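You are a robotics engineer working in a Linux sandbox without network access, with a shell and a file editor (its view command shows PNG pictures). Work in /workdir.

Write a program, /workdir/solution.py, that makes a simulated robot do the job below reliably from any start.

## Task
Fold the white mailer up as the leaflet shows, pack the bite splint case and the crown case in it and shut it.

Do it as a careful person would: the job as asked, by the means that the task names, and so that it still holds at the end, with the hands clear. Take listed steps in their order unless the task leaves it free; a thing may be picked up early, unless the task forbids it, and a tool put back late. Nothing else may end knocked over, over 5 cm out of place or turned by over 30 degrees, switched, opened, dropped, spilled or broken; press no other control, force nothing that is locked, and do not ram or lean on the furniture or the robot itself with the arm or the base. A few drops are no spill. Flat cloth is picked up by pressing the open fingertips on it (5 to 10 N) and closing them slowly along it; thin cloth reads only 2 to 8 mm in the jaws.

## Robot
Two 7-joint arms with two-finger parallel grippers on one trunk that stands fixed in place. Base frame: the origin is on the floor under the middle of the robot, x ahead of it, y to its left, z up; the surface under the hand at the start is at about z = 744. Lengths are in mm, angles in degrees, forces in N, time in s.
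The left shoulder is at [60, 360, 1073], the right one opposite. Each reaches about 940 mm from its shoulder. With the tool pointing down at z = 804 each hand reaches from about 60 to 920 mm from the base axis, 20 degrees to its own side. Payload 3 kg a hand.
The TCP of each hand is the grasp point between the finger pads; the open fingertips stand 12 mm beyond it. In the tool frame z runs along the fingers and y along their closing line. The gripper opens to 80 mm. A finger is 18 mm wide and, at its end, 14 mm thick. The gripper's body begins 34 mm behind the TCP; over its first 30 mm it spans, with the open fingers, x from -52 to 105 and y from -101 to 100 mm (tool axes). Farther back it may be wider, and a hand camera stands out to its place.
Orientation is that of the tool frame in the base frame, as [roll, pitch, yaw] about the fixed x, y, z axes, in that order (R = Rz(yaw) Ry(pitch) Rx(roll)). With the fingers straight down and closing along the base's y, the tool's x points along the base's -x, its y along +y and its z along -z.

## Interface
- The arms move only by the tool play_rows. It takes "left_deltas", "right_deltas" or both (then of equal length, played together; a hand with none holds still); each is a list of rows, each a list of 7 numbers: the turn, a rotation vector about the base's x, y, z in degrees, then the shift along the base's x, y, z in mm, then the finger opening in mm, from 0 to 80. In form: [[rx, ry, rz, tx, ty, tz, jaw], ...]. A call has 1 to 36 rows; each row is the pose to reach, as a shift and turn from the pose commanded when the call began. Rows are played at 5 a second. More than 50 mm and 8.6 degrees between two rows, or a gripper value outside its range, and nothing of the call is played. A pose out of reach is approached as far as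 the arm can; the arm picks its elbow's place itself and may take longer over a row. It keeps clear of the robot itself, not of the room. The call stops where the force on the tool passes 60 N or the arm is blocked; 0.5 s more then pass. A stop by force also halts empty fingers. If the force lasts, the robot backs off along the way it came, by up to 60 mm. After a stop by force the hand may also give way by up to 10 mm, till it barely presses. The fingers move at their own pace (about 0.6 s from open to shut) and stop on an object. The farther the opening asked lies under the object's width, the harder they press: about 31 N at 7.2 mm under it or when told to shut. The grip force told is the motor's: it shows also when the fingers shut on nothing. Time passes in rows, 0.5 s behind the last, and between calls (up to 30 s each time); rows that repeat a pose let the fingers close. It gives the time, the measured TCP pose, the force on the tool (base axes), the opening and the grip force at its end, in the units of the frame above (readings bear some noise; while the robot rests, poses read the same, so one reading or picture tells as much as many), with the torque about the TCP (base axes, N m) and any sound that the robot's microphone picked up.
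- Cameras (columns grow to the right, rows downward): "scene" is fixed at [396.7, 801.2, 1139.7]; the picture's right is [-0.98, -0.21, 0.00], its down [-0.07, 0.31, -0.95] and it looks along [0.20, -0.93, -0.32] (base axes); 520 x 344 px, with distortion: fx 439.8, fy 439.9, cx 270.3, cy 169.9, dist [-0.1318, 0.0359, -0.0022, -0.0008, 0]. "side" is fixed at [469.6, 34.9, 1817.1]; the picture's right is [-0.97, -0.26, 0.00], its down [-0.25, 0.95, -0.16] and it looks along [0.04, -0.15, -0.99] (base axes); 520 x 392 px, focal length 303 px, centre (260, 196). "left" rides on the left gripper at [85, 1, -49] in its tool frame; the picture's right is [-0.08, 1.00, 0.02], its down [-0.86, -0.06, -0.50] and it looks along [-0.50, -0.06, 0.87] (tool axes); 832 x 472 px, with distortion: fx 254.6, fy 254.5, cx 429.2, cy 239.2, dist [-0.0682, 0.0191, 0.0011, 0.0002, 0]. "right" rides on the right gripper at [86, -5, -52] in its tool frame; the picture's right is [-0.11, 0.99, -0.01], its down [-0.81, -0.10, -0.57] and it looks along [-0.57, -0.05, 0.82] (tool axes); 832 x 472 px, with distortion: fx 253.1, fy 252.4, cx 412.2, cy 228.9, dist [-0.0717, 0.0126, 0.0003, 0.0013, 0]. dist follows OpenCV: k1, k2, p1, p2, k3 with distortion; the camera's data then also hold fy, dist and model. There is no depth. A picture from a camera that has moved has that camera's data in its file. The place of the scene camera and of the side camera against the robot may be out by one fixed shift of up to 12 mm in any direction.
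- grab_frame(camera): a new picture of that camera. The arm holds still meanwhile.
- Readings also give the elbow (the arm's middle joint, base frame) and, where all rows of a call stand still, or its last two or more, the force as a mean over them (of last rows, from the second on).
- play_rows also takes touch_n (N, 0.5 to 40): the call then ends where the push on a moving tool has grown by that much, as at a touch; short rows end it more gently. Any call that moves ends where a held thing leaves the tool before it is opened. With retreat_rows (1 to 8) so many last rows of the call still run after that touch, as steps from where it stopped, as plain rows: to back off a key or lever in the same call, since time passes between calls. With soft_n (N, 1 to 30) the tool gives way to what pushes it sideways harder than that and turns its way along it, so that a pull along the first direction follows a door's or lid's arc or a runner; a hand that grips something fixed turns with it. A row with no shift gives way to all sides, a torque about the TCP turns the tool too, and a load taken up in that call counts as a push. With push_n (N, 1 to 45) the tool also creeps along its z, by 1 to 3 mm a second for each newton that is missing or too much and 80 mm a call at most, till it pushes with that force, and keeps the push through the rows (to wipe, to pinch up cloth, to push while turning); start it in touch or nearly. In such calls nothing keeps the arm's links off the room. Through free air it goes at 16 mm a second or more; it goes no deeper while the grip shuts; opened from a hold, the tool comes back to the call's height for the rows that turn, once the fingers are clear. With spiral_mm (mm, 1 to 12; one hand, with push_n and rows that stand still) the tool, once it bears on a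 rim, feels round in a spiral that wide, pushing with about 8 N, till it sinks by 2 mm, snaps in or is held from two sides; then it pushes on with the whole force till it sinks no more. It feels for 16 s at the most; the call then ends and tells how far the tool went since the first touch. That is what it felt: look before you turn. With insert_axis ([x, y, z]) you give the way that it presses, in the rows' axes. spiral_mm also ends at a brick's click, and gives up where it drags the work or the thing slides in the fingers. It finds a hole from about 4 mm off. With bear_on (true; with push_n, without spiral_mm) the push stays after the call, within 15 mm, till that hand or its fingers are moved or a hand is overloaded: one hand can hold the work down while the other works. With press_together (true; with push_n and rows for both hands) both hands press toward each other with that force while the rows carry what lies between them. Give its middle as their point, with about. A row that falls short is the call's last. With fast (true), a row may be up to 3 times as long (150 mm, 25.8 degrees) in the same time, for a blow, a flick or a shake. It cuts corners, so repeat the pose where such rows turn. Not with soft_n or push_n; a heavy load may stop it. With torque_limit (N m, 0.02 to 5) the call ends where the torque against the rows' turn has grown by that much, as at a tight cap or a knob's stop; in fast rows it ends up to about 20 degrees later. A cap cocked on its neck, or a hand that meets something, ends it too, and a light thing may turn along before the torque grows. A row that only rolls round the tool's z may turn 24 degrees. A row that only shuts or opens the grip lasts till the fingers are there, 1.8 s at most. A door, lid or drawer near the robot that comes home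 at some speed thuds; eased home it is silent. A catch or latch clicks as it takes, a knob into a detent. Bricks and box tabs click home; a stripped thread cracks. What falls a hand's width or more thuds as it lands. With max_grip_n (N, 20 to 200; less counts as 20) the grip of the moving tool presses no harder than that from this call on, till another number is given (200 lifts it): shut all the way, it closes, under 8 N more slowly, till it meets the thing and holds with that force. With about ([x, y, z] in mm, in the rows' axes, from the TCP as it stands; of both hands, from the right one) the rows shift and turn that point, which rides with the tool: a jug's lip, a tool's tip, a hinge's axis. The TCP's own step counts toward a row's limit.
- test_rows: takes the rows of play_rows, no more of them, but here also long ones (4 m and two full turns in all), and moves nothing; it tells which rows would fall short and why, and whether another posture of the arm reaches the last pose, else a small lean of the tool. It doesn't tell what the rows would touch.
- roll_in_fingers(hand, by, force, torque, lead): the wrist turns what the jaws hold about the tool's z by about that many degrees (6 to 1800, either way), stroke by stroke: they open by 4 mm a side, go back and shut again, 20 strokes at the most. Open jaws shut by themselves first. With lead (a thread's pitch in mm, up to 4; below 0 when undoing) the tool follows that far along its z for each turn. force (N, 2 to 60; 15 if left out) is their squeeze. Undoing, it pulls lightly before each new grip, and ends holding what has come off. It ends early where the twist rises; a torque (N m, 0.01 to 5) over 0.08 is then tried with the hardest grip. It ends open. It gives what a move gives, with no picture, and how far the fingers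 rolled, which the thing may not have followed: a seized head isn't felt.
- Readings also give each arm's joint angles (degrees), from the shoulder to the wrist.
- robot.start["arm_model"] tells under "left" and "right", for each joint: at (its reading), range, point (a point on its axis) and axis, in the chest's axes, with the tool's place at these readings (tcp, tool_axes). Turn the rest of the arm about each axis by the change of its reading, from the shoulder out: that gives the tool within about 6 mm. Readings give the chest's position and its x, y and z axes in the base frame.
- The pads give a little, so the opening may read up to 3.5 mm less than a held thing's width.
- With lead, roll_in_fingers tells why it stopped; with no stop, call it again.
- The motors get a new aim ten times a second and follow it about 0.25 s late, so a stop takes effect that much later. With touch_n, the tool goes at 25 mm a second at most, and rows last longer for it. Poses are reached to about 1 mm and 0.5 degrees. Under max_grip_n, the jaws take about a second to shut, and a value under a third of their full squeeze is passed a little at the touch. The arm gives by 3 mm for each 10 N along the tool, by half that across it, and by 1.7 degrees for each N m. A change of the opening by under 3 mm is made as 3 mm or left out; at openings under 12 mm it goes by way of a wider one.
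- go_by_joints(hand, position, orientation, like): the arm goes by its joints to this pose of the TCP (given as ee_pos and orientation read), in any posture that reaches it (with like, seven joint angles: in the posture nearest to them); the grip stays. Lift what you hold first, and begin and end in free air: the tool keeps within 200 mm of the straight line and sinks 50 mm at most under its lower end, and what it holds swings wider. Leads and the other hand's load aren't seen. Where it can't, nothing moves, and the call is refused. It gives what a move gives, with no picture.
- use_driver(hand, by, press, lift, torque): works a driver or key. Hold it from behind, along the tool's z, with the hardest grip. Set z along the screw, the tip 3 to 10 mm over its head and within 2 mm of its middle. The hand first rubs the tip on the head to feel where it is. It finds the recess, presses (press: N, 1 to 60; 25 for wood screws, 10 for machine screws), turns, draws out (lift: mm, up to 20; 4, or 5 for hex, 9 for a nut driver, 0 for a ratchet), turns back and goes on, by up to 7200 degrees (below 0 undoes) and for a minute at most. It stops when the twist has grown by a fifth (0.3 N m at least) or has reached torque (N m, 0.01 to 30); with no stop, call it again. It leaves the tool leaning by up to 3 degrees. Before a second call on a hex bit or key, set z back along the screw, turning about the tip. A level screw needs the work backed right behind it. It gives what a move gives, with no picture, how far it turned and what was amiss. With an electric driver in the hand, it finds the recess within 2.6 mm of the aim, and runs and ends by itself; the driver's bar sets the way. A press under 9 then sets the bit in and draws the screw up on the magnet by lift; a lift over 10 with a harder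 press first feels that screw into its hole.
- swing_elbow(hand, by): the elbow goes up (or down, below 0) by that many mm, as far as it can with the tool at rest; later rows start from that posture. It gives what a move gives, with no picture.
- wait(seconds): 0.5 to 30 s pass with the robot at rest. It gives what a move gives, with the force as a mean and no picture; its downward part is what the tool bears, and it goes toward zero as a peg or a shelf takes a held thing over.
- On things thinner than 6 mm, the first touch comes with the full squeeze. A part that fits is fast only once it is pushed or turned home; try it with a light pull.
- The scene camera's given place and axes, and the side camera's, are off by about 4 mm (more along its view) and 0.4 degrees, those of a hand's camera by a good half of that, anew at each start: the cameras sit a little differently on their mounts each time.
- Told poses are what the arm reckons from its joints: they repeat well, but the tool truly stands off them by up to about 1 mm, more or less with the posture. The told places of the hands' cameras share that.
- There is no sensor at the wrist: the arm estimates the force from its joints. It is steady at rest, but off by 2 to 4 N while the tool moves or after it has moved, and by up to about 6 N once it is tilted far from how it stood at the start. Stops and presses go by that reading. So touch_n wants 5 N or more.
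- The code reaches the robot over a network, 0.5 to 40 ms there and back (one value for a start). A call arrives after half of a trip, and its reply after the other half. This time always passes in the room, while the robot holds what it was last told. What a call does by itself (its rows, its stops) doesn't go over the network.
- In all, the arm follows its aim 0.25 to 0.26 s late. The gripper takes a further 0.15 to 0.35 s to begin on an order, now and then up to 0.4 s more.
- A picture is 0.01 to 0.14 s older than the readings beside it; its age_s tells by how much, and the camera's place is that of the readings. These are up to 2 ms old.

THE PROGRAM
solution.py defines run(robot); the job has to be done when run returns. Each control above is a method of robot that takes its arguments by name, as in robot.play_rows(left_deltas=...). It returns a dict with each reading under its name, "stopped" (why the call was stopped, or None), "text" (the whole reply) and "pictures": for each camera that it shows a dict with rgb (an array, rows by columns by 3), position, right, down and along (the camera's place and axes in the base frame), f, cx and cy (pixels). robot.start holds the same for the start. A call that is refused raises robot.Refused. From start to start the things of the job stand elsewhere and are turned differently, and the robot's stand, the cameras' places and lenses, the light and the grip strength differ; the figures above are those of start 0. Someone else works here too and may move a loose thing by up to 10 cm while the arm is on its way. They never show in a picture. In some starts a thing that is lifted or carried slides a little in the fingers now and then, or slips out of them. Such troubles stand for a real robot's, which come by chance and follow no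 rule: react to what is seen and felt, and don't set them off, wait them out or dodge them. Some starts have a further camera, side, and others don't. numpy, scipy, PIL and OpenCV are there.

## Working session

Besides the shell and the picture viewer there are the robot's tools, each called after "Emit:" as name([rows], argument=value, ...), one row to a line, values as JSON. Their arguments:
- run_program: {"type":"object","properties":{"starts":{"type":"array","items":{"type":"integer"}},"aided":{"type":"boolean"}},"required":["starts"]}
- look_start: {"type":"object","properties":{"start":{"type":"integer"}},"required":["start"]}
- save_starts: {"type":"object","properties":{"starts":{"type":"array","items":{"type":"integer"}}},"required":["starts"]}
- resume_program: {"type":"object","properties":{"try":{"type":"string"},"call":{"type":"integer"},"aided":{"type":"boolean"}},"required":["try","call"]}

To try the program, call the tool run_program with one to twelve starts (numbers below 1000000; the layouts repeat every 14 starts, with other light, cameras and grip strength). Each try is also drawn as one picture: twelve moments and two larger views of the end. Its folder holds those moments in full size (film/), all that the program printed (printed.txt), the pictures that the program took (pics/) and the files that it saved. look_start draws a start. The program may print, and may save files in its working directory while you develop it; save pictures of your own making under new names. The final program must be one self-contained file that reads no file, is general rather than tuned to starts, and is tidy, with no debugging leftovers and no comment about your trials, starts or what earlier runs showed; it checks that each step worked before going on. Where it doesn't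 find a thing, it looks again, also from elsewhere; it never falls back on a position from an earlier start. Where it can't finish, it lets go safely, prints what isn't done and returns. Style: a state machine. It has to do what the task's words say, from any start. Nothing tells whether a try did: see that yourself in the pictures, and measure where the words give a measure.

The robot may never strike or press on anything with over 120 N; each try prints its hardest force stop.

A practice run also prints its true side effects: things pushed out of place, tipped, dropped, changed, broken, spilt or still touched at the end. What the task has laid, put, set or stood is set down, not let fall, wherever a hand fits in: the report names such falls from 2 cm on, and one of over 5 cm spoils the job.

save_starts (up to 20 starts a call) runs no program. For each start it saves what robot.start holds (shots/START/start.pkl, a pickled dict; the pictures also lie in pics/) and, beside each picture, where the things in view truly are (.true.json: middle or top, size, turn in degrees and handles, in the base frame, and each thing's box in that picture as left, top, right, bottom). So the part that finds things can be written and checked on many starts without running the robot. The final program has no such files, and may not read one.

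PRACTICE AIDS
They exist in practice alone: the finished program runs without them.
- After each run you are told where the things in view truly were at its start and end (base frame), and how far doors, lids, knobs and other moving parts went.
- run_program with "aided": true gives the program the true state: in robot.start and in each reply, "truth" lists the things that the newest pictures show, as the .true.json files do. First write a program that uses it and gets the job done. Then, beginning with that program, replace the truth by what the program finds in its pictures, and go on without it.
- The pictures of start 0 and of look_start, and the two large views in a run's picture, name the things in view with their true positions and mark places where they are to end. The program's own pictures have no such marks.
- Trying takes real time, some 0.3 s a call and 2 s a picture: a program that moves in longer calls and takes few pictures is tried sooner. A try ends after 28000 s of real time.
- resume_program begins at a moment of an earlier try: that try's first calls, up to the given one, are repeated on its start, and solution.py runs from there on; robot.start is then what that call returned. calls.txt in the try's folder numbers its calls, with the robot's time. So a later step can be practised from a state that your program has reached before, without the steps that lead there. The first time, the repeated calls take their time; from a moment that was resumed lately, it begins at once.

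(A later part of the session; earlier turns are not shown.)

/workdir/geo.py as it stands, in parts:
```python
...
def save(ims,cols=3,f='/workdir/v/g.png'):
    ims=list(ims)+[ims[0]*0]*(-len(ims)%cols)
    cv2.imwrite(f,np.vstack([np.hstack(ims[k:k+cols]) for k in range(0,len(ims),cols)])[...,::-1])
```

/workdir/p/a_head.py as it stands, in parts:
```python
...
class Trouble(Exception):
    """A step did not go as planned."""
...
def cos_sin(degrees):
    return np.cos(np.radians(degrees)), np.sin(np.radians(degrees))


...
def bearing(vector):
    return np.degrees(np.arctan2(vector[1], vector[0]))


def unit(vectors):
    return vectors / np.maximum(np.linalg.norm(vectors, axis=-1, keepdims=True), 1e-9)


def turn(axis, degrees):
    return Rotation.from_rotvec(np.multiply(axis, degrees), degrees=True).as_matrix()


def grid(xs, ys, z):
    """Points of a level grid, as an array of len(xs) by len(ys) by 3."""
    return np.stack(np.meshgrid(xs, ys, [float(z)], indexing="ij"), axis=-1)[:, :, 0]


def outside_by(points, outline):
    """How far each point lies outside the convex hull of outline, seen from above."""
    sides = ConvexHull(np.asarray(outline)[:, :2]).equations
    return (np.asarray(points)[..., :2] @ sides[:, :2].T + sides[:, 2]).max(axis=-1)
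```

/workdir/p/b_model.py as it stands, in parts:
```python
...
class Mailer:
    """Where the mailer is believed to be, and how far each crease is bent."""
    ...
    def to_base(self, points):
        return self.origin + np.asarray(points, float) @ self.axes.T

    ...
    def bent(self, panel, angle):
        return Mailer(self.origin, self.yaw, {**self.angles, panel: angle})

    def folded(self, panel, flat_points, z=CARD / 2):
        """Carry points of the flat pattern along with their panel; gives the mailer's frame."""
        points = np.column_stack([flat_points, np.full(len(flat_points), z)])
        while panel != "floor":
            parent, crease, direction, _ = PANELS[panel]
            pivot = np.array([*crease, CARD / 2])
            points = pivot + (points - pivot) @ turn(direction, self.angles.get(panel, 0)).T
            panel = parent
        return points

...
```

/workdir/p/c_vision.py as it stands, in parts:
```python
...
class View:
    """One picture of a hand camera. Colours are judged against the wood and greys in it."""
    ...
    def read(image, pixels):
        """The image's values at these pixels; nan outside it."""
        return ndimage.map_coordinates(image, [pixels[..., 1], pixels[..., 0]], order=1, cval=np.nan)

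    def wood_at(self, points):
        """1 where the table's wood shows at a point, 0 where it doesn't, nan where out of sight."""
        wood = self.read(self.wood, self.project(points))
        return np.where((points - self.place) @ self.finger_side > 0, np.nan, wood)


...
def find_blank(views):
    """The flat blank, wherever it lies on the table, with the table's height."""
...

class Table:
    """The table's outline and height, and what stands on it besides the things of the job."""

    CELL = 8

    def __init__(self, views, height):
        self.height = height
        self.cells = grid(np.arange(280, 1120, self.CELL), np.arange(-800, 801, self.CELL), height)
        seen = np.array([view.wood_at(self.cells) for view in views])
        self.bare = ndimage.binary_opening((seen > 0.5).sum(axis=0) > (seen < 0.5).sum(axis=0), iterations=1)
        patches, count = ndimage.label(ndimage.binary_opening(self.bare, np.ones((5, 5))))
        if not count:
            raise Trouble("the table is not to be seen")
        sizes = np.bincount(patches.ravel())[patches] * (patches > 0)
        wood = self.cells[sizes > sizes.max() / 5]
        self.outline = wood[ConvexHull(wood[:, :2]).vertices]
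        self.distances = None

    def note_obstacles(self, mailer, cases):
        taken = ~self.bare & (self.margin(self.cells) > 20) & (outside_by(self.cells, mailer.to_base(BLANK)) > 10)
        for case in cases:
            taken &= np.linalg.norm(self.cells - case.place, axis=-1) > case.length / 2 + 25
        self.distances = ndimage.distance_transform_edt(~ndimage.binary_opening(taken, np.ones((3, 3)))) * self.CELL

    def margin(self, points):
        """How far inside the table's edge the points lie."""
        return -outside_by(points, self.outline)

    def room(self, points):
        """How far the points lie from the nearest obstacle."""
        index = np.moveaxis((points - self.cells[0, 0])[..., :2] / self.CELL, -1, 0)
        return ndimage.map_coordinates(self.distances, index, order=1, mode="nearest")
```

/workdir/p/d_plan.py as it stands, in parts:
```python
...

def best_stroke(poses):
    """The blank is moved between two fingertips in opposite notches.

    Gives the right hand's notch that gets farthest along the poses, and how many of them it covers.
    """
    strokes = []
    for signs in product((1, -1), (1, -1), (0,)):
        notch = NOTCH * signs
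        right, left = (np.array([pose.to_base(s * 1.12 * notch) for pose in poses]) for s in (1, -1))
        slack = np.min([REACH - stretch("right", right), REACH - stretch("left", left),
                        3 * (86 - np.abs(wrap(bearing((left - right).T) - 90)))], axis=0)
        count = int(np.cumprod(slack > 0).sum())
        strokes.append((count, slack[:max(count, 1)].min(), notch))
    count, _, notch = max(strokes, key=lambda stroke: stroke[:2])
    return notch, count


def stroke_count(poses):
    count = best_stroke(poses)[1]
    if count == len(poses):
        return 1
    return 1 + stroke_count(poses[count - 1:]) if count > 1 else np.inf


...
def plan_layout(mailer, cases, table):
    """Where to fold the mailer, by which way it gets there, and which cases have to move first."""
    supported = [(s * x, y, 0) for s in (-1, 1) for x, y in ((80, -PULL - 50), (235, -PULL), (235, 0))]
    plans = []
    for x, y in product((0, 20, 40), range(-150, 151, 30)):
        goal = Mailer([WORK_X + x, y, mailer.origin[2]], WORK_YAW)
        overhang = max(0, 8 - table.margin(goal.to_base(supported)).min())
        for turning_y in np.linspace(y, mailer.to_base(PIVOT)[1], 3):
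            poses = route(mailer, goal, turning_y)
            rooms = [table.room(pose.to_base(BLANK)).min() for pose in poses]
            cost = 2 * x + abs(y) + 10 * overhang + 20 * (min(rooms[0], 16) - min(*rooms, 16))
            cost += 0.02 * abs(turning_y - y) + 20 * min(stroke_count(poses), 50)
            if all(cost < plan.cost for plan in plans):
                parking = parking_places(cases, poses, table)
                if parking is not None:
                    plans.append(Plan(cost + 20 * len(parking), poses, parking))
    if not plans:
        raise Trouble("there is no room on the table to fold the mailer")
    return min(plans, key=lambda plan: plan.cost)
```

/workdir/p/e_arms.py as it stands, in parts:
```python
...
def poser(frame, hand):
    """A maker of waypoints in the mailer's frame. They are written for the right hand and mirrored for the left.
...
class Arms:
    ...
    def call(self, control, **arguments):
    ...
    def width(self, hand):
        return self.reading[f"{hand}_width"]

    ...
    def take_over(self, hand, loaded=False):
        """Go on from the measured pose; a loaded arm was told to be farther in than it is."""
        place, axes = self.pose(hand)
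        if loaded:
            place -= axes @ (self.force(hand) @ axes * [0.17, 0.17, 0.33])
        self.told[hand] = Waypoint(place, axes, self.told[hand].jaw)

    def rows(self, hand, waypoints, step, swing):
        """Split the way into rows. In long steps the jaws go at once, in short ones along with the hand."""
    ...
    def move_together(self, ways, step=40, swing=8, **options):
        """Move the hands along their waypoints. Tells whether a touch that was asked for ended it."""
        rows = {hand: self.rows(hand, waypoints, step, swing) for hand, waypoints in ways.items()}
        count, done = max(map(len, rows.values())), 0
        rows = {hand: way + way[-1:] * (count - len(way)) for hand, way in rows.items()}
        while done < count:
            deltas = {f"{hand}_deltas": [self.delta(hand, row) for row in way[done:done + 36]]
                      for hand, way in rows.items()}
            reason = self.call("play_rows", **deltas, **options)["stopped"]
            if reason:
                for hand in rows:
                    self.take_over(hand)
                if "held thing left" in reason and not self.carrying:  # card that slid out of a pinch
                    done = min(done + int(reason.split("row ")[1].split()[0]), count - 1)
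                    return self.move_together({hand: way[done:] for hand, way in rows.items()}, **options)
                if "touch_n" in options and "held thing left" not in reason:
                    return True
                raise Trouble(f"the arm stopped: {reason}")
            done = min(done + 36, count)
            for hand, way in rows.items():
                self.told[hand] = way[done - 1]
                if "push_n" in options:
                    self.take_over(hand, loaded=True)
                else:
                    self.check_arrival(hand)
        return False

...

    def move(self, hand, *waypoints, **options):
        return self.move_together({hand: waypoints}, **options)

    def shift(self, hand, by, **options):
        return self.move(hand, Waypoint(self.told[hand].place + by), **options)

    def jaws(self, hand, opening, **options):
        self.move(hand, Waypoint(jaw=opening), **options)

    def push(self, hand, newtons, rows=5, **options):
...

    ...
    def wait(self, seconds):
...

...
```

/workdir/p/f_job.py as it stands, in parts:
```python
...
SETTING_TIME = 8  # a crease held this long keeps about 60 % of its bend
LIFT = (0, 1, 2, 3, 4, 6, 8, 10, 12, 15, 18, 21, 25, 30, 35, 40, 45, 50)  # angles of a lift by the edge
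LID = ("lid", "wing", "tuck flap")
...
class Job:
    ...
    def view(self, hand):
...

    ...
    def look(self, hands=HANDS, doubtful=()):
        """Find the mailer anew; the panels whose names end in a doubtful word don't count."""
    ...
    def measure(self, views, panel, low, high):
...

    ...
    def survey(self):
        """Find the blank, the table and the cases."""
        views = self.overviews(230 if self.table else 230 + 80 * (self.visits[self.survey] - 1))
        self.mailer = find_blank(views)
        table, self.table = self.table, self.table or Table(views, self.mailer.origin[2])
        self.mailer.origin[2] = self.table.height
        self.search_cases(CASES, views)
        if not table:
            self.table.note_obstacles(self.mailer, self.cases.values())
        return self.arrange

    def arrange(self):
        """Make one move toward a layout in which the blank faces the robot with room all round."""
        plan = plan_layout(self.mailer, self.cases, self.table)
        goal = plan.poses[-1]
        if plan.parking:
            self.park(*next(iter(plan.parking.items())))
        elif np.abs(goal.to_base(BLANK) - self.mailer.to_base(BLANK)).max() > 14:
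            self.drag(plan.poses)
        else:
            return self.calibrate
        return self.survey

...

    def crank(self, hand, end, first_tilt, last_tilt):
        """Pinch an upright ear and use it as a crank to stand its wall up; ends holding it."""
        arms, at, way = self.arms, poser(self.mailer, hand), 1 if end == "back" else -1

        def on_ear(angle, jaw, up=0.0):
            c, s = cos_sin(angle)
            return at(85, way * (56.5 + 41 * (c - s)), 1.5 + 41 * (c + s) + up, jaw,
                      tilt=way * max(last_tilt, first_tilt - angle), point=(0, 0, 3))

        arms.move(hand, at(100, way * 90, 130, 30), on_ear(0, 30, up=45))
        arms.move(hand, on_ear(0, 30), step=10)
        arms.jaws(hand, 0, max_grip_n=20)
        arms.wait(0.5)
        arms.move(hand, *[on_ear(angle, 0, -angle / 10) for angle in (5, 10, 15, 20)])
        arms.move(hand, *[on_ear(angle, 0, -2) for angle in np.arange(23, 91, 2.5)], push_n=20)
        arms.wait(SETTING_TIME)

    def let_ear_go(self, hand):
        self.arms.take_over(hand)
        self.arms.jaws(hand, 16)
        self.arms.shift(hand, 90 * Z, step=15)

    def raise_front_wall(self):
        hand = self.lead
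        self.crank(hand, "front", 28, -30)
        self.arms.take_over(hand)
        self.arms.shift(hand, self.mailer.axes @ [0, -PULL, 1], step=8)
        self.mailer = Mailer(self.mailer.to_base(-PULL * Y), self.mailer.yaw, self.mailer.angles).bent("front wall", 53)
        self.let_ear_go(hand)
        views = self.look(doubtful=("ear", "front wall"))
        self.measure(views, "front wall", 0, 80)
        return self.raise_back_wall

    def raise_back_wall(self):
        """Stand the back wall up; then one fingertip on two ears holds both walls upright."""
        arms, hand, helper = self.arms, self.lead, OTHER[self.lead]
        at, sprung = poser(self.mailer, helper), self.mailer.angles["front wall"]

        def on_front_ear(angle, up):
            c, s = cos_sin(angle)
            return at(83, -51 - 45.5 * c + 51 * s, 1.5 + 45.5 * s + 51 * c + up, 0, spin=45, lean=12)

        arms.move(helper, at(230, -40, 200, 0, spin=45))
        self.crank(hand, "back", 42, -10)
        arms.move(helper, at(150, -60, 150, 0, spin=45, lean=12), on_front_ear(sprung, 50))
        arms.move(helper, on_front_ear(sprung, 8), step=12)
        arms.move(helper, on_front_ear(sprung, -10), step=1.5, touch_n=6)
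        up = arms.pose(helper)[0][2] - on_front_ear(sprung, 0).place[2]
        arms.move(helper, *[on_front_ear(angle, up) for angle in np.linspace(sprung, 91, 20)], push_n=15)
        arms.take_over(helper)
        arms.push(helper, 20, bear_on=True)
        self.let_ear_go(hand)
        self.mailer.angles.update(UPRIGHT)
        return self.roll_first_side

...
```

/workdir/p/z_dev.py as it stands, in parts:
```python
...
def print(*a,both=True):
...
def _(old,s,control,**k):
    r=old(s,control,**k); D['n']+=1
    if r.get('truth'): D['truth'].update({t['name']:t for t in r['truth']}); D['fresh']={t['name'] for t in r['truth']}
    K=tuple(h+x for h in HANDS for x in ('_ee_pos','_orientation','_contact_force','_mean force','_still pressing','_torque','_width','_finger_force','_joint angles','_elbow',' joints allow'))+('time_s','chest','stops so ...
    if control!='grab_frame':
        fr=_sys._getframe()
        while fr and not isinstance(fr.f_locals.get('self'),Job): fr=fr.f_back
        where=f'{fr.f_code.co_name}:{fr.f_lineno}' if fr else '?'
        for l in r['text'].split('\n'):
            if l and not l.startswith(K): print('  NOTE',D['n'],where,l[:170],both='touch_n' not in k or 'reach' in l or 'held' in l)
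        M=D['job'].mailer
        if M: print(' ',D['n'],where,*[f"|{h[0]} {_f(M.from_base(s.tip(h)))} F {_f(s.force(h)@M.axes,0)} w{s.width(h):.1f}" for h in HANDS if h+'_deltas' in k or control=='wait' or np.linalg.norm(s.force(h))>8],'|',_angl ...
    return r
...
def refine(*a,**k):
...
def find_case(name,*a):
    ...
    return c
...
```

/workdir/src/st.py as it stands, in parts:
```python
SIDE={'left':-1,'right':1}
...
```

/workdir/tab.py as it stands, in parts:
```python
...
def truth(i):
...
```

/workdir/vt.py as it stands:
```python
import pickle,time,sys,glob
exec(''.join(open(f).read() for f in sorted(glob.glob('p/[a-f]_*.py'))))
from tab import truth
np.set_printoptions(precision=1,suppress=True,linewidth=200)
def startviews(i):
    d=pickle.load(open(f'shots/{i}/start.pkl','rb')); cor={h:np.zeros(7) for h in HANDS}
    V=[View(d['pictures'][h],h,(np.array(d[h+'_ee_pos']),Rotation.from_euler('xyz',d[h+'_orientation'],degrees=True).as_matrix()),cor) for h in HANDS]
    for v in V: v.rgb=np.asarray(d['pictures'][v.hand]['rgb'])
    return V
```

View /workdir/v/a.png

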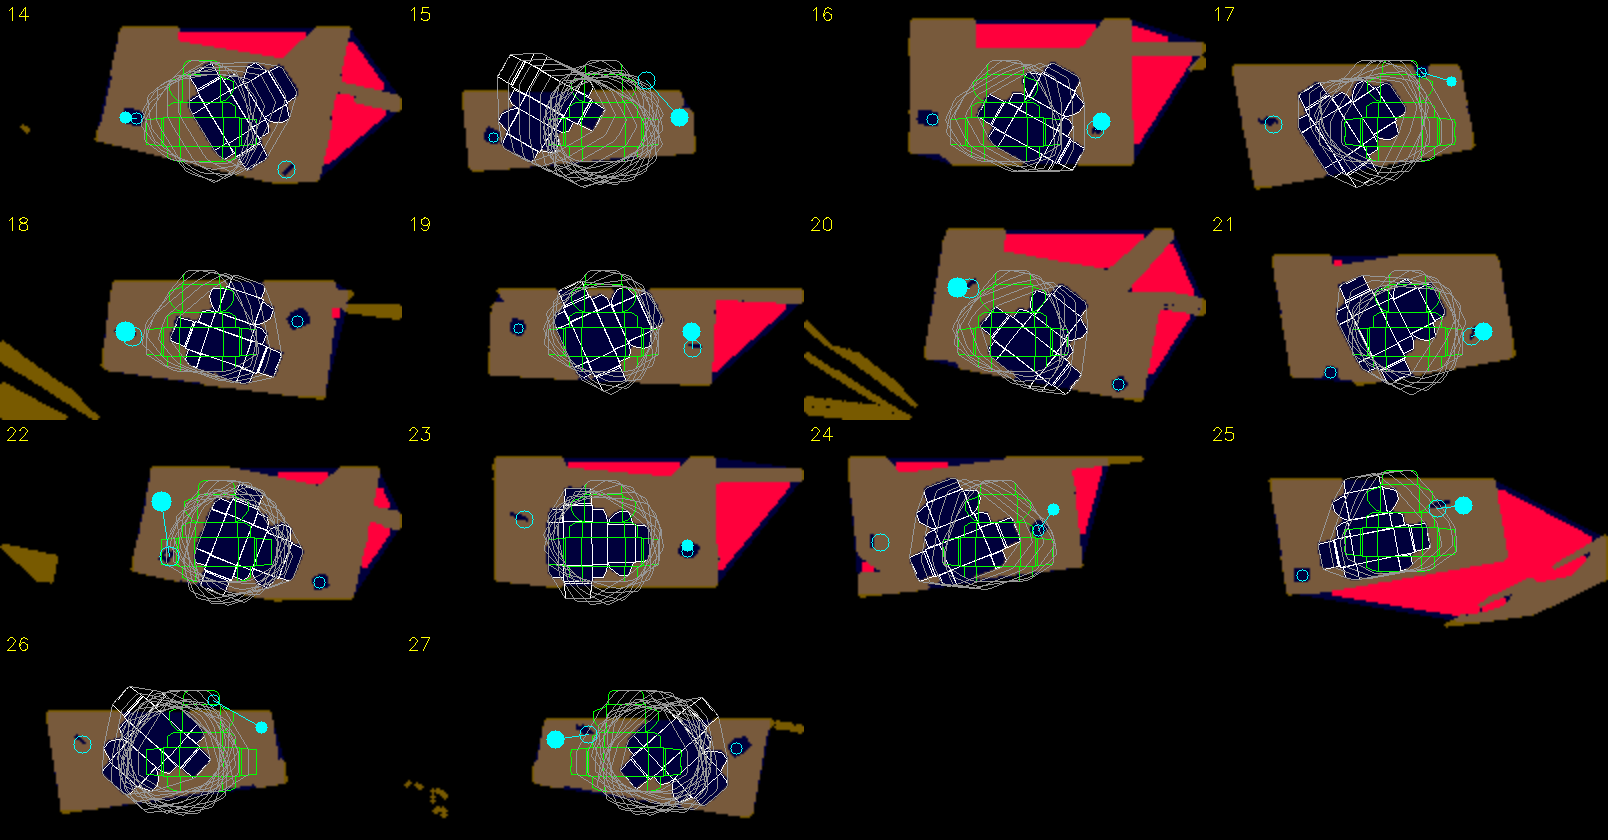

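```bash
cd /workdir && python3 - <<'E'
s=open('p/c_vision.py').read()
a=s.index('class Table:'); b=s.index('    def note_obstacles')
s=s[:a]+'''class Table:
    """The table's outline and height, and what stands on it besides the things of the job."""

    CELL = 8

    def __init__(self, views, mailer):
        self.height = mailer.origin[2]
        self.cells = grid(np.arange(280, 1120, self.CELL), np.arange(-800, 801, self.CELL), self.height)
        seen = np.array([view.wood_at(self.cells) for view in views])
        self.bare = np.sign((seen > 0.5).sum(axis=0) - 1.1 * (seen < 0.5).sum(axis=0))
        self.bare[outside_by(self.cells, mailer.to_base(BLANK)) < 10] = 0
        self.outline = max((self.rectangle(yaw) for yaw in range(-35, 36)), key=lambda fit: fit[0])[1]
        self.distances = None

    def rectangle(self, yaw):
        """The rectangle so turned that holds the most wood and the least else; its far side is out of reach."""
        within = self.cells[..., 0] < 950
        x, y, _ = (self.cells[within] @ turn(Z, yaw)).T
        xs, ys = np.arange(0, 1400, 4), np.arange(-1200, 1200, 4)
        beyond = np.histogram2d(x, y, (xs, ys), weights=self.bare[within])[0][::-1].cumsum(axis=0)[::-1].cumsum(axis=1)
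        gain = beyond - np.minimum.accumulate(beyond, axis=1) + 0.01 * xs[:-1, None]
        near, left = np.unravel_index(gain.argmax(), gain.shape)
        right = left - beyond[near, left::-1].argmin()
        return gain.max(), np.array(list(product((xs[near], xs[-1]), ys[[left + 1, right + 1]], (0,)))) @ turn(Z, -yaw)

'''+s[b:]
s=s.replace("taken = ~self.bare & (self.margin(self.cells) > 20) & (outside_by(self.cells, mailer.to_base(BLANK)) > 10)","taken = (self.bare < 0) & (self.margin(self.cells) > 20)").replace("def note_obstacles(self, mailer, cases)","def note_obstacles(self, cases)")
open('p/c_vision.py','w').write(s)
s=open('p/f_job.py').read()
s=s.replace("Table(views, self.mailer.origin[2])","Table(views, self.mailer)").replace("note_obstacles(self.mailer, ","note_obstacles(")
open('p/f_job.py','w').write(s)
E
cat > t.py <<'E'
from vt import *
for i in range(14,28):
    V=startviews(i); m=truth(i)['white mailer']; tb=Table(V,Mailer(m['centre'],m['yaw'])); o=tb.outline; n=unit(o[2]-o[0])
    print(i,round(bearing(n)),round(o[0]@n),round(np.linalg.norm(o[1]-o[0])),end=' | ')
E
python3 t.py; ./mk
```

```text
14 -13 440 892 | 15 5 472 916 | 16 0 456 884 | 17 11 464 896 | 18 -8 416 908 | 19 -3 432 896 | 20 -10 436 896 | 21 10 440 896 | 22 -12 440 900 | 23 1 440 892 | 24 8 480 896 | 25 10 476 884 | 26 9 460 892 | 27 -10 456 888 | 
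```

Emit:
run_program(starts=[5], aided=true)

```text
start 5: the program ran to its end; ended at 503 s after 217 calls; force stops 3, the hardest at 67 N; side effects: none; picture: runs/040_start5/film.png
truly, at the start (base frame, mm): white mailer middle [614.0, 45.0, 750.0], turned -156.0 degrees; bite splint case middle [566.0, -358.0, 759.0], turned 80.0 degrees; white mailer inside top [616.0, 41.0, 752.0], turned -156.0 degrees; crown case middle [642.0, 339.0, 758.0], turned -21.0 degrees; white mailer right lid wing middle [594.0, -156.0, 750.0], turned to 0.0 degrees (shut 90.0, open 0.0); white mailer right back ear middle [549.0, -79.0, 750.0], turned to 0.0 degrees (shut 90.0, open 0.0); white mailer right inner wall middle [441.0, -33.0, 750.0], turned to -0.0 degrees (shut 90.0, open 0.0); white mailer right wall top middle [473.0, -18.0, 750.0], turned to -0.0 degrees (shut 90.0, open 0.0); white mailer left front ear middle [679.0, 169.0, 750.0], turned to -0.0 degrees (shut 90.0, open 0.0); white mailer right outer wall middle [504.0, -4.0, 750.0], turned to -0.0 degrees (shut 90.0, open 0.0); white mailer front wall middle [578.0, 125.0, 750.0], turned to 0.0 degrees (shut 90.0, open 0.0); white mailer lid middle [685.0, -114.0, 750.0], turned to -0.0 degrees (shut 90.0, open 0.0); white mailer back wall middle [650.0, -35.0, 750.0], turned to -0.0 degrees (shut 90.0, open 0.0); white mailer tuck flap middle [719.0, -189.0, 750.0], turned to -0.0 degrees (shut 90.0, open 0.0); white mailer left outer wall middle [723.0, 94.0, 750.0], turned to -0.0 degrees (shut 90.0, open 0.0); white mailer left wall top middle [755.0, 109.0, 750.0], turned to 0.0 degrees (shut 90.0, open 0.0)
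truly, at the end (base frame, mm): white mailer middle [620.0, 20.0, 751.0], turned -75.0 degrees; bite splint case middle [633.0, -349.0, 759.0], turned 80.0 degrees; white mailer inside top [624.0, 21.0, 753.0], turned -75.0 degrees; crown case middle [642.0, 339.0, 758.0], turned -21.0 degrees; white mailer right front ear middle [586.0, -80.0, 789.0], turned to 82.4 degrees (shut 90.0, open 0.0); white mailer left front ear middle [543.0, 86.0, 789.0], turned to 93.7 degrees (shut 90.0, open 0.0); white mailer front wall middle [545.0, 0.0, 773.0], turned to 48.6 degrees (shut 90.0, open 0.0); white mailer left outer wall middle [590.0, 136.0, 751.0], turned to 0.0 degrees (shut 90.0, open 0.0); white mailer left back ear middle [682.0, 121.0, 779.0], turned to 95.0 degrees (shut 90.0, open 0.0); white mailer left wall top middle [581.0, 170.0, 751.0], turned to 0.1 degrees (shut 90.0, open 0.0); white mailer left inner wall middle [573.0, 203.0, 751.0], turned to -0.0 degrees (shut 90.0, open 0.0); white mailer right outer wall middle [651.0, -96.0, 752.0], turned to 0.6 degrees (shut 90.0, open 0.0); white mailer right wall top middle [659.0, -130.0, 752.0], turned to 0.0 degrees (shut 90.0, open 0.0); white mailer right inner wall middle [668.0, -163.0, 752.0], turned to -0.0 degrees (shut 90.0, open 0.0); white mailer back wall middle [706.0, 42.0, 754.0], turned to 1.8 degrees (shut 90.0, open 0.0); white mailer right back ear middle [724.0, -39.0, 779.0], turned to 93.9 degrees (shut 90.0, open 0.0)
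truly, parts that move: white mailer right lid wing turns from 90 (shut) to 0 (open) degrees: 0 at the start, 0 to 0.2 on the way, 0.2 at the end; white mailer right back ear turns from 90 (shut) to 0 (open) degrees: 0 at the start, 0 to 158.3 on the way, 93.9 at the end; white mailer right inner wall turns from 90 (shut) to 0 (open) degrees: -0 at the start, -0 to -0 on the way, -0 at the end; white mailer right wall top turns from 90 (shut) to 0 (open) degrees: -0 at the start, -0 to -0 on the way, 0 at the end; white mailer left front ear turns from 90 (shut) to 0 (open) degrees: -0 at the start, -0 to 158.5 on the way, 93.7 at the end; white mailer right outer wall turns from 90 (shut) to 0 (open) degrees: -0 at the start, -0 to 2.2 on the way, 0.6 at the end; white mailer front wall turns from 90 (shut) to 0 (open) degrees: 0 at the start, 0 to 92.5 on the way, 48.6 at the end; white mailer lid turns from 90 (shut) to 0 (open) degrees: -0 at the start, -0 to -0 on the way, -0 at the end
```

```bash
cd /workdir && ./lg
```

```text
== survey call 0 t0
== arrange call 6 t4
  plan 121 590,30,750 from 613,45,750 -156 @-0.6,0.5,-1.0 y-0.4 {}
== survey call 16 t32
== arrange call 22 t38
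  plan 40 590,0,749 from 592,29,749 -90 @-1.0,-0.8,-0.4 y-0.4 {'bite ': '632,-352'}
== survey call 32 t64
== arrange call 38 t69
  plan 20 590,0,749 from 592,29,749 -90 @-1.5,-1.1,-0.4 y-0.4 {}
== survey call 48 t96
== arrange call 54 t103
  plan 20 590,0,749 from 591,-2,749 -89 @-0.9,-1.1,-0.6 y-0.5 {}
== calibrate call 54 t103
== crease_ears call 74 t145
  look 77 moved 0.3,0.1 -0.0 L 1545 @0.5,0.3,-0.0 y0.1 
  NOTE 82 crease_ear:930 stopped in row 6 (left hand): the arm was blocked (arm near the other arm); the commanded pose is now the measured one
crease ears: the arm stopped: stopped in row 6 (left hand): the arm was blocked (arm near the other arm); the commanded pose is now the measured one
while lifting the right hand clear: the right arm fell short by 12 mm
== crease_ears call 89 t173
  look 92 moved -0.8,-0.4 0.0 L 1540 @0.3,0.7,-0.0 y0.1 
  look 109 moved -0.5,0.7 0.0 L 1670 @-0.2,-0.0,-0.0 y0.1 LFe=94
  look 126 moved 1.2,0.5 -0.0 L 1765 @0.6,0.5,-0.0 y0.1 LFe=94 RFe=95
  look 143 moved -2.5,2.0 -0.2 L 1815 @0.2,0.4,-0.0 y0.3 LFe=94 RFe=94 LBe=95
  look 160 moved 2.1,2.4 0.2 L 1900 @1.0,0.1,-0.0 y0.1 LFe=94 RFe=94 LBe=95 RBe=94
  measure left back ear 103.0 95.2
  measure right back ear 101.0 94.1
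== raise_front_wall call 160 t372
raise front wall: the right arm fell short by 7 mm
== raise_front_wall call 175 t410
  NOTE 181 crank:957 stopped in row 16 (right hand): the force on the tool passed its limit at 63 N (the readings are from after the stop); the commanded pose is now the measured one
raise front wall: the arm stopped: stopped in row 16 (right hand): the force on the tool passed its limit at 63 N (the readings are from after the stop); the commanded pose is now the measured one
== raise_front_wall call 184 t429
raise front wall: the right arm fell short by 21 mm
== raise_front_wall call 199 t465
  NOTE 205 crank:957 stopped in row 17 (right hand): the force on the tool passed its limit at 67 N (the readings are from after the stop); the commanded pose is now the measured one
raise front wall: the arm stopped: stopped in row 17 (right hand): the force on the tool passed its limit at 67 N (the readings are from after the stop); the commanded pose is now the measured one
== raise_front_wall call 208 t485
  NOTE 214 crank:957 stopped in row 17 (right hand): the force on the tool passed its limit at 65 N (the readings are from after the stop); the commanded pose is now the measured one
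raise front wall: the arm stopped: stopped in row 17 (right hand): the force on the tool passed its limit at 65 N (the readings are from after the stop); the commanded pose is now the measured one
Not done: the step 'raise front wall' and all that follows it. The mailer is not packed and shut.
END t504 F=49 B=2 LFe=94 RFe=82 LBe=95 RBe=94 bite  349,119,10 y-10 crown -339,127,9 y-21
```

```bash
cd /workdir && cat > tr <<'E'
#!/bin/bash
# tr FROM TO [run]
d=$(ls -d /workdir/runs/${3}* | sort | tail -1)
awk -v a=$1 -v b=$2 '$1 ~ /^[0-9]+$/ {n=$1} n>=a && n<=b' $d/trace.txt | sed -E 's/ [LR][FB]e=9[2-6]//g' | cut -c1-190
E
chmod +x tr; ./tr 77 88; ./tr 93 96;  ./tr 160 174; python3 - <<'E'
from vt import *
import geo
def load(f):
    d=pickle.load(open(f,'rb')); p=d['p']; p['rgb']=cv2.imdecode(p['rgb'],1); v=View(p,d['hand'],d['pose'],d['cor']); v.rgb=p['rgb']; v.d=d; return v
V=[load(f'runs/040_start5/v00{k}.pkl') for k in(2,3,5,6)]
M=find_blank(V); tb=Table(V,M); tb.note_obstacles([find_case(n,V,tb) for n in CASES])
im=np.dstack([(tb.bare>0)*120+(tb.distances==0)*255,(tb.bare>0)*90+(tb.bare==0)*40,(tb.margin(tb.cells)>0)*60]).astype('u1')[::-1,::-1]
geo.save([cv2.resize(x,(520,295),interpolation=cv2.INTER_AREA) for x in [v.rgb for v in V]+[im,load('runs/040_start5/v160.pkl').rgb]],3,'v/a.png')
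E
cat >> vt.py <<'E'
import geo
def load(run,n):
    d=pickle.load(open(glob.glob(f'runs/{run}*/v{n:03d}.pkl')[0],'rb')); p=d['p']; p['rgb']=cv2.imdecode(p['rgb'],1); v=View(p,d['hand'],d['pose'],d['cor']); v.rgb=p['rgb']; v.d=d; v.M=d['M'] and Mailer(*d['M']); return v
def show(ims,cols=2,sc=.7): geo.save([cv2.resize(x,(int(832*sc),int(472*sc)),interpolation=cv2.INTER_AREA) for x in ims],cols,'v/a.png')
E
```

```text
  78 crease_ear:924 |l -189.1,-84.1,79.7 F -0,1,1 w0.0 |r 132.0,-89.2,83.1 F -0,1,-1 w24.0 |  @0.5,0.3,-0.0 y0.1
  79 crease_ear:925 |l -160.5,-84.7,15.3 F 0,1,1 w0.0 |r 37.8,-88.2,18.7 F -0,0,-0 w24.0 |  @0.5,0.3,-0.0 y0.1
  80 crease_ear:927 |r 36.7,-88.4,6.3 F 1,0,2 w24.0 |  @0.5,0.3,-0.0 y0.1
  81 crease_ear:928 |r 36.0,-88.0,4.9 F 11,-6,27 w24.4 |  @-0.5,0.3,-0.0 y0.1
  NOTE 82 crease_ear:930 stopped in row 6 (left hand): the arm was blocked (arm near the other arm); the commanded pose is now the measured one
  82 crease_ear:930 |l -157.6,-85.3,0.6 F 0,0,-1 w0.0 |r 36.0,-87.9,4.9 F 12,-6,27 w24.4 |  @-0.5,0.3,-0.0 y0.1
crease ears: the arm stopped: stopped in row 6 (left hand): the arm was blocked (arm near the other arm); the commanded pose is now the measured one
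  83 withdraw:756 |l -157.6,-85.0,0.8 F -1,1,-0 w10.0 |r 36.0,-87.9,4.9 F 11,-6,27 w24.4 |  @-0.5,0.3,-0.0 y0.1
  84 withdraw:757 |l -157.5,-84.9,90.5 F -0,1,-1 w10.0 |r 35.9,-87.9,4.9 F 10,-6,26 w24.4 |  @-0.5,0.3,-0.0 y0.1
  85 withdraw:758 |l -158.7,-84.0,254.6 F 1,1,-0 w10.0 |r 35.9,-87.8,4.9 F 11,-5,26 w24.4 |  @-0.5,0.3,-0.0 y0.1
  86 withdraw:756 |r 35.2,-86.6,4.7 F 9,-4,26 w34.4 |  @-0.5,0.3,-0.0 y0.1
  87 withdraw:757 |r 60.0,-88.8,79.3 F -2,-1,-2 w34.2 |  @-0.5,0.3,-0.0 y0.1
  88 withdraw:757 |l -158.7,-83.5,254.3 F 0,0,-1 w10.0 |r 59.7,-89.1,79.1 F -2,-0,-2 w34.2 |  @-0.5,0.3,-0.0 y0.1
  93 crease_ear:924 |l -189.1,-84.6,79.3 F 2,2,0 w0.0 |r 131.5,-88.0,82.9 F -2,0,-1 w24.4 |  @0.3,0.7,-0.0 y0.1
  94 crease_ear:925 |l -160.6,-84.3,14.7 F 0,-0,1 w0.0 |r 36.0,-87.9,17.5 F -1,-0,-1 w24.4 |  @0.3,0.7,-0.0 y0.1
  95 crease_ear:927 |r 35.7,-87.8,5.6 F -0,1,1 w24.4 |  @0.3,0.7,-0.0 y0.1
  96 crease_ear:928 |r 35.2,-87.1,4.5 F 11,-9,30 w24.4 |  @0.3,0.7,-0.0 y0.1
  161 crank:952 |r 84.4,-94.1,80.0 F -2,-1,1 w30.0 | @1.0,0.1,-0.0 y0.1
  162 crank:953 |r 84.3,-94.5,34.5 F -1,-1,-0 w30.0 | @1.0,0.1,-0.0 y0.1
  163 crank:954 |r 84.2,-94.5,34.5 F -1,-1,-0 w2.8 | @0.0,1.1,-0.0 y0.1
  164 crank:955 |l -142.1,-34.9,264.6 F -0,-0,-1 w24.0 |r 84.2,-94.5,34.5 F -1,-1,-0 w2.8 | @0.0,1.1,-0.0 y0.1
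  165 crank:956 |r 84.5,-80.6,44.8 F -1,-4,2 w2.8 | F=18 @0.0,3.1,-0.0 y0.1
  166 crank:957 |r 83.9,-17.5,32.7 F 0,4,18 w2.8 | F=88 @0.0,5.1,-0.0 y0.1
  167 crank:958 |l -142.1,-35.0,264.7 F 0,0,-2 w24.0 |r 83.6,-17.4,31.2 F -1,6,15 w2.8 | @0.0,4.1,-0.0 y0.1
  168 raise_front_wall:969 |r 84.0,-57.3,31.0 F -1,9,11 w2.8 | @-1.9,-37.9,-0.0 y1.1
  169 let_ear_go:962 |r 83.6,-17.3,31.3 F -0,2,-2 w16.0 | F=52 @-1.9,2.1,-0.0 y1.1
  170 let_ear_go:963 |r 85.8,-20.6,114.7 F -0,0,-1 w16.0 | F=52 @-1.9,2.1,-0.0 y1.1
  171 let_ear_go:963 |l -142.0,5.2,264.6 F -1,1,-1 w24.0 |r 85.3,-20.7,114.5 F -0,0,-1 w16.0 | F=52 @-1.9,2.1,-0.0 y1.1
  172 let_ear_go:963 |l -142.0,5.2,264.6 F -1,1,-1 w24.0 |r 85.3,-20.6,114.5 F -0,0,-1 w16.0 | F=52 @-1.9,2.1,-0.0 y1.1
raise front wall: the right arm fell short by 7 mm
  173 withdraw:756 |r 85.3,-20.7,114.6 F -0,0,-1 w25.8 | F=52 @-1.9,2.1,-0.0 y1.1
  174 withdraw:757 |r 84.3,24.6,192.4 F -0,1,-1 w25.8 | F=52 @-1.9,2.1,-0.0 y1.1
```

View /workdir/v/a.png

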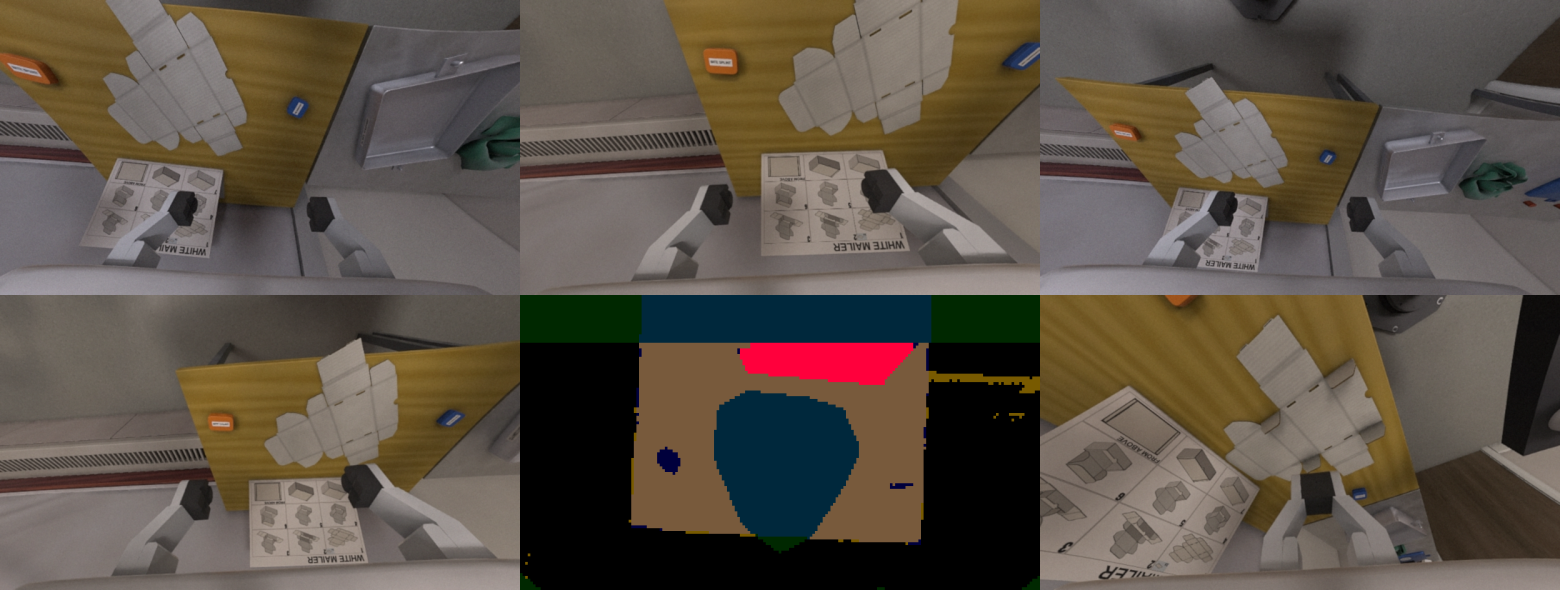

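```bash
cd /workdir && cat > ed.py <<'E'
import glob
def rep(old,new,n=1):
    hits=[(f,open(f).read()) for f in glob.glob('/workdir/p/*.py')]; hits=[(f,s) for f,s in hits if old in s]
    c=sum(s.count(old) for f,s in hits)
    assert c==n or (n==0 and c),(c,old[:80])
    for f,s in hits: open(f,'w').write(s.replace(old,new))
def between(a,b,new):
    hits=[(f,s) for f in glob.glob('/workdir/p/[a-y]*.py') for s in [open(f).read()] if a in s]; assert len(hits)==1 and hits[0][1].count(a)==1,a
    f,s=hits[0]; i=s.index(a); j=s.index(b,i+1); open(f,'w').write(s[:i]+new+s[j:])
E
python3 - <<'E'
from ed import *
between('            reason = self.call("play_rows"','    def move(self, hand','''            reply = self.call("play_rows", **deltas, **options)
            reason = reply["stopped"]
            if reason:
                for hand in rows:
                    self.take_over(hand)
                if "held thing left" in reason and not self.carrying:  # card that slid out of a pinch
                    done = min(done + int(reason.split("row ")[1].split()[0]), count - 1)
                    return self.move_together({hand: way[done:] for hand, way in rows.items()}, **options)
                if "touch_n" in options and "held thing left" not in reason:
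                    return True
                raise Trouble(reason)
            done = min(done + 36, count)
            self.told.update({hand: way[done - 1] for hand, way in rows.items()})
            for hand, way in rows.items():
                if "push_n" in options:
                    self.take_over(hand, loaded=True)
                elif f"{hand} hand out of reach" in reply["text"]:
                    self.take_over(hand)
                    if np.linalg.norm(self.told[hand].place - way[done - 1].place) > 6:
                        raise Trouble(f"the {hand} arm does not get there")
        return False

''')
between('    def crank(self','    def raise_back_wall','''    def crank(self, hand, end, first_tilt, last_tilt):
        """Pinch an upright ear and use it as a crank to stand its wall up; ends holding it."""
        arms, at, way = self.arms, poser(self.mailer, hand), 1 if end == "back" else -1
        start = self.mailer.angles[f"{end} wall"]

        def on_ear(angle, jaw, up=0.0):
            c, s = cos_sin(angle)
            return at(85, way * (56.5 + 41 * (c - s)), 1.5 + 41 * (c + s) + up, jaw,
                      tilt=way * max(last_tilt, first_tilt - angle), point=(0, 0, 3))

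        arms.move(hand, on_ear(start, 30, up=95), on_ear(start, 30, up=45))
        arms.move(hand, on_ear(start, 30), step=10)
        arms.jaws(hand, 0, max_grip_n=20)
        arms.wait(0.5)
        if not 1 < arms.width(hand) < 6:
            raise Trouble(f"the jaws missed the {end} wall's ear")
        arms.move(hand, *[on_ear(start + angle, 0, -angle / 10) for angle in (5, 10, 15, 20)])
        arms.move(hand, *[on_ear(angle, 0, -2) for angle in np.arange(90.5, start + 21, -2.5)[::-1]], push_n=20)
        arms.wait(SETTING_TIME)
        self.mailer = self.mailer.bent(f"{end} wall", SPRUNG)

    def let_ear_go(self, hand):
        self.arms.jaws(hand, 16)
        self.arms.shift(hand, 90 * Z, step=15)

    def look_at_walls(self):
        """Find the mailer, and whether its front and back walls still lie flat or were up before."""
        views = self.look(doubtful=("ear", "front wall", "back wall", *LID))
        for wall in ("front wall", "back wall"):
            if self.measure(views, wall, 0, 66) < 15:
                self.mailer = self.mailer.bent(wall, 0)
        self.mailer, _ = refine(self.mailer, views, [name for name in PANELS if self.mailer.lies_flat(name)])

    def raise_front_wall(self):
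        hand = self.lead
        self.look_at_walls()
        if self.mailer.angles["front wall"] < SPRUNG - 12:
            self.crank(hand, "front", 28, -30)
            self.arms.shift(hand, self.mailer.axes @ [0, -PULL, 1], step=8)
            self.mailer.origin = self.mailer.to_base(-PULL * Y)
            self.let_ear_go(hand)
            self.look_at_walls()
            if self.mailer.angles["front wall"] < SPRUNG - 12:
                raise Trouble("the front wall has fallen back")
        return self.raise_back_wall

''')
rep('''        arms.take_over(helper)
        arms.push(helper, 20''','''        arms.push(helper, 20''')
rep('LIFT = (','SPRUNG = 53  # so a wall that was stood up springs back to this angle\nLIFT = (')
rep('''    def folded(self''','''    def lies_flat(self, panel):
        return panel == "floor" or not self.angles.get(panel) and self.lies_flat(PANELS[panel][0])

    def folded(self''')
rep('''            cost += 0.02 * abs(turning_y - y) + 20 * min(stroke_count(poses), 50)''','''            cost += 0.02 * abs(turning_y - y) + 50 * min(stroke_count(poses), 50) * (not arrived(poses))''')
rep('''def best_stroke(poses):''','''def arrived(poses):
    return np.abs(poses[-1].to_base(BLANK) - poses[0].to_base(BLANK)).max() < 14


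def best_stroke(poses):''')
rep('''        goal = plan.poses[-1]
        if plan.parking''','''        if plan.parking''')
rep("elif np.abs(goal.to_base(BLANK) - self.mailer.to_base(BLANK)).max() > 14:","elif not arrived(plan.poses):")
rep("""w{s.width(h):.1f}" for""","""w{s.width(h):.1f} e{_f(np.array(s.reading[h+'_elbow'])[1:]*[-SIDE[h],1],0)}" for""")
E
./mk
```

```text
(no output)
```

Emit:
run_program(starts=[5,3], aided=true)

```text
start 5: the program ran to its end; ended at 475 s after 200 calls; force stops 1, the hardest at 60 N; side effects: none; picture: runs/041_start5/film.png
truly, at the start (base frame, mm): white mailer middle [614.0, 45.0, 750.0], turned -156.0 degrees; bite splint case middle [566.0, -358.0, 759.0], turned 80.0 degrees; white mailer inside top [616.0, 41.0, 752.0], turned -156.0 degrees; crown case middle [642.0, 339.0, 758.0], turned -21.0 degrees; white mailer right lid wing middle [594.0, -156.0, 750.0], turned to 0.0 degrees (shut 90.0, open 0.0); white mailer right back ear middle [549.0, -79.0, 750.0], turned to 0.0 degrees (shut 90.0, open 0.0); white mailer right inner wall middle [441.0, -33.0, 750.0], turned to -0.0 degrees (shut 90.0, open 0.0); white mailer right wall top middle [473.0, -18.0, 750.0], turned to -0.0 degrees (shut 90.0, open 0.0); white mailer left front ear middle [679.0, 169.0, 750.0], turned to -0.0 degrees (shut 90.0, open 0.0); white mailer right outer wall middle [504.0, -4.0, 750.0], turned to -0.0 degrees (shut 90.0, open 0.0); white mailer front wall middle [578.0, 125.0, 750.0], turned to 0.0 degrees (shut 90.0, open 0.0); white mailer lid middle [685.0, -114.0, 750.0], turned to -0.0 degrees (shut 90.0, open 0.0); white mailer back wall middle [650.0, -35.0, 750.0], turned to -0.0 degrees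 (shut 90.0, open 0.0); white mailer tuck flap middle [719.0, -189.0, 750.0], turned to -0.0 degrees (shut 90.0, open 0.0); white mailer left outer wall middle [723.0, 94.0, 750.0], turned to -0.0 degrees (shut 90.0, open 0.0); white mailer left wall top middle [755.0, 109.0, 750.0], turned to 0.0 degrees (shut 90.0, open 0.0)
truly, at the end (base frame, mm): white mailer middle [429.0, 63.0, 785.0], turned -116.0 degrees; bite splint case middle [566.0, -358.0, 759.0], turned 80.0 degrees; white mailer inside top [433.0, 61.0, 783.0], turned -116.0 degrees; crown case middle [642.0, 339.0, 758.0], turned -21.0 degrees; white mailer left front ear middle [447.0, 149.0, 851.0], turned to 88.4 degrees (shut 90.0, open 0.0); white mailer left inner wall middle [520.0, 221.0, 802.0], turned to 35.3 degrees (shut 90.0, open 0.0); white mailer front wall middle [387.0, 83.0, 850.0], turned to 49.4 degrees (shut 90.0, open 0.0); white mailer left outer wall middle [482.0, 171.0, 785.0], turned to -0.0 degrees (shut 90.0, open 0.0); white mailer left wall top middle [497.0, 202.0, 785.0], turned to 5.2 degrees (shut 90.0, open 0.0); white mailer right front ear middle [371.0, -7.0, 850.0], turned to 82.5 degrees (shut 90.0, open 0.0); white mailer right back ear middle [459.0, -45.0, 776.0], turned to 91.9 degrees (shut 90.0, open 0.0); white mailer left back ear middle [534.0, 108.0, 776.0], turned to 86.0 degrees (shut 90.0, open 0.0); white mailer right lid wing middle [532.0, -99.0, 751.0], turned to 1.2 degrees (shut 90.0, open 0.0); white mailer lid middle [576.0, -8.0, 751.0], turned to -1.4 degrees (shut 90.0, open 0.0); white mailer tuck flap middle [650.0, -44.0, 750.0], turned to 0.6 degrees (shut 90.0, open 0.0); white mailer back wall middle [498.0, 30.0, 751.0],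 turned to 38.1 degrees (shut 90.0, open 0.0)
truly, parts that move: white mailer right lid wing turns from 90 (shut) to 0 (open) degrees: 0 at the start, -1.4 to 1.2 on the way, 1.2 at the end; white mailer right back ear turns from 90 (shut) to 0 (open) degrees: 0 at the start, 0 to 157.2 on the way, 91.9 at the end; white mailer right inner wall turns from 90 (shut) to 0 (open) degrees: -0 at the start, -0 to -0 on the way, -0 at the end; white mailer right wall top turns from 90 (shut) to 0 (open) degrees: -0 at the start, -0 to 0.1 on the way, 0.1 at the end; white mailer left front ear turns from 90 (shut) to 0 (open) degrees: -0 at the start, -0 to 158.3 on the way, 88.4 at the end; white mailer right outer wall turns from 90 (shut) to 0 (open) degrees: -0 at the start, -0 to 2.4 on the way, 2.4 at the end; white mailer front wall turns from 90 (shut) to 0 (open) degrees: 0 at the start, 0 to 92.1 on the way, 49.4 at the end; white mailer lid turns from 90 (shut) to 0 (open) degrees: -0 at the start, -5.8 to 0.3 on the way, -1.4 at the end

start 3: the program ran to its end; ended at 502 s after 219 calls; force stops 0; side effects: none; picture: runs/041_start3/film.png
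truly, at the start (base frame, mm): white mailer middle [579.0, 277.0, 737.0], turned -147.0 degrees; bite splint case middle [619.0, 537.0, 745.0], turned -104.0 degrees; white mailer inside top [581.0, 274.0, 738.0], turned -147.0 degrees; crown case middle [827.0, -56.0, 744.0], turned -171.0 degrees; steriliser box middle [518.0, 888.0, 768.0], turned 1.0 degrees
truly, at the end (base frame, mm): white mailer middle [748.0, 28.0, 742.0], turned -91.0 degrees; bite splint case middle [619.0, 537.0, 745.0], turned -104.0 degrees; white mailer inside top [752.0, 28.0, 744.0], turned -91.0 degrees; crown case middle [835.0, -179.0, 744.0], turned 175.0 degrees; white mailer left front ear middle [673.0, 114.0, 771.0], turned to 89.1 degrees (shut 90.0, open 0.0); white mailer right front ear middle [671.0, -54.0, 771.0], turned to 94.2 degrees (shut 90.0, open 0.0); white mailer left wall top middle [750.0, 183.0, 743.0], turned to 0.1 degrees (shut 90.0, open 0.0); white mailer left outer wall middle [750.0, 148.0, 742.0], turned to 0.8 degrees (shut 90.0, open 0.0); white mailer left inner wall middle [751.0, 217.0, 743.0], turned to -0.0 degrees (shut 90.0, open 0.0); white mailer right wall top middle [745.0, -127.0, 742.0], turned to 0.0 degrees (shut 90.0, open 0.0); white mailer right outer wall middle [746.0, -92.0, 742.0], turned to -0.0 degrees (shut 90.0, open 0.0); white mailer left back ear middle [832.0, 109.0, 776.0], turned to 94.4 degrees (shut 90.0, open 0.0); white mailer right inner wall middle [745.0, -161.0, 742.0], turned to -0.0 degrees (shut 90.0, open 0.0); white mailer right back ear middle [829.0, -57.0, 776.0], turned to 93.9 degrees (shut 90.0, open 0.0); white mailer front wall middle [662.0, 29.0, 748.0], turned to 25.5 degrees (shut 90.0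, open 0.0); white mailer back wall middle [835.0, 26.0, 751.0], turned to 2.7 degrees (shut 90.0, open 0.0)
truly, parts that move: white mailer back wall turns from 90 (shut) to 0 (open) degrees: -0 at the start, -5.3 to 6.8 on the way, 2.7 at the end; white mailer right back ear turns from 90 (shut) to 0 (open) degrees: 0 at the start, 0 to 159.1 on the way, 93.9 at the end; white mailer right outer wall turns from 90 (shut) to 0 (open) degrees: -0 at the start, -0 to 0.1 on the way, -0 at the end; white mailer front wall turns from 90 (shut) to 0 (open) degrees: 0 at the start, 0 to 47.8 on the way, 25.5 at the end; white mailer lid turns from 90 (shut) to 0 (open) degrees: -0 at the start, -10.4 to -0 on the way, -10.4 at the end; white mailer right wall top turns from 90 (shut) to 0 (open) degrees: -0 at the start, -0 to -0 on the way, 0 at the end; white mailer left back ear turns from 90 (shut) to 0 (open) degrees: 0 at the start, 0 to 160.2 on the way, 94.4 at the end; white mailer left outer wall turns from 90 (shut) to 0 (open) degrees: -0 at the start, -0 to 5.3 on the way, 0.8 at the end
```

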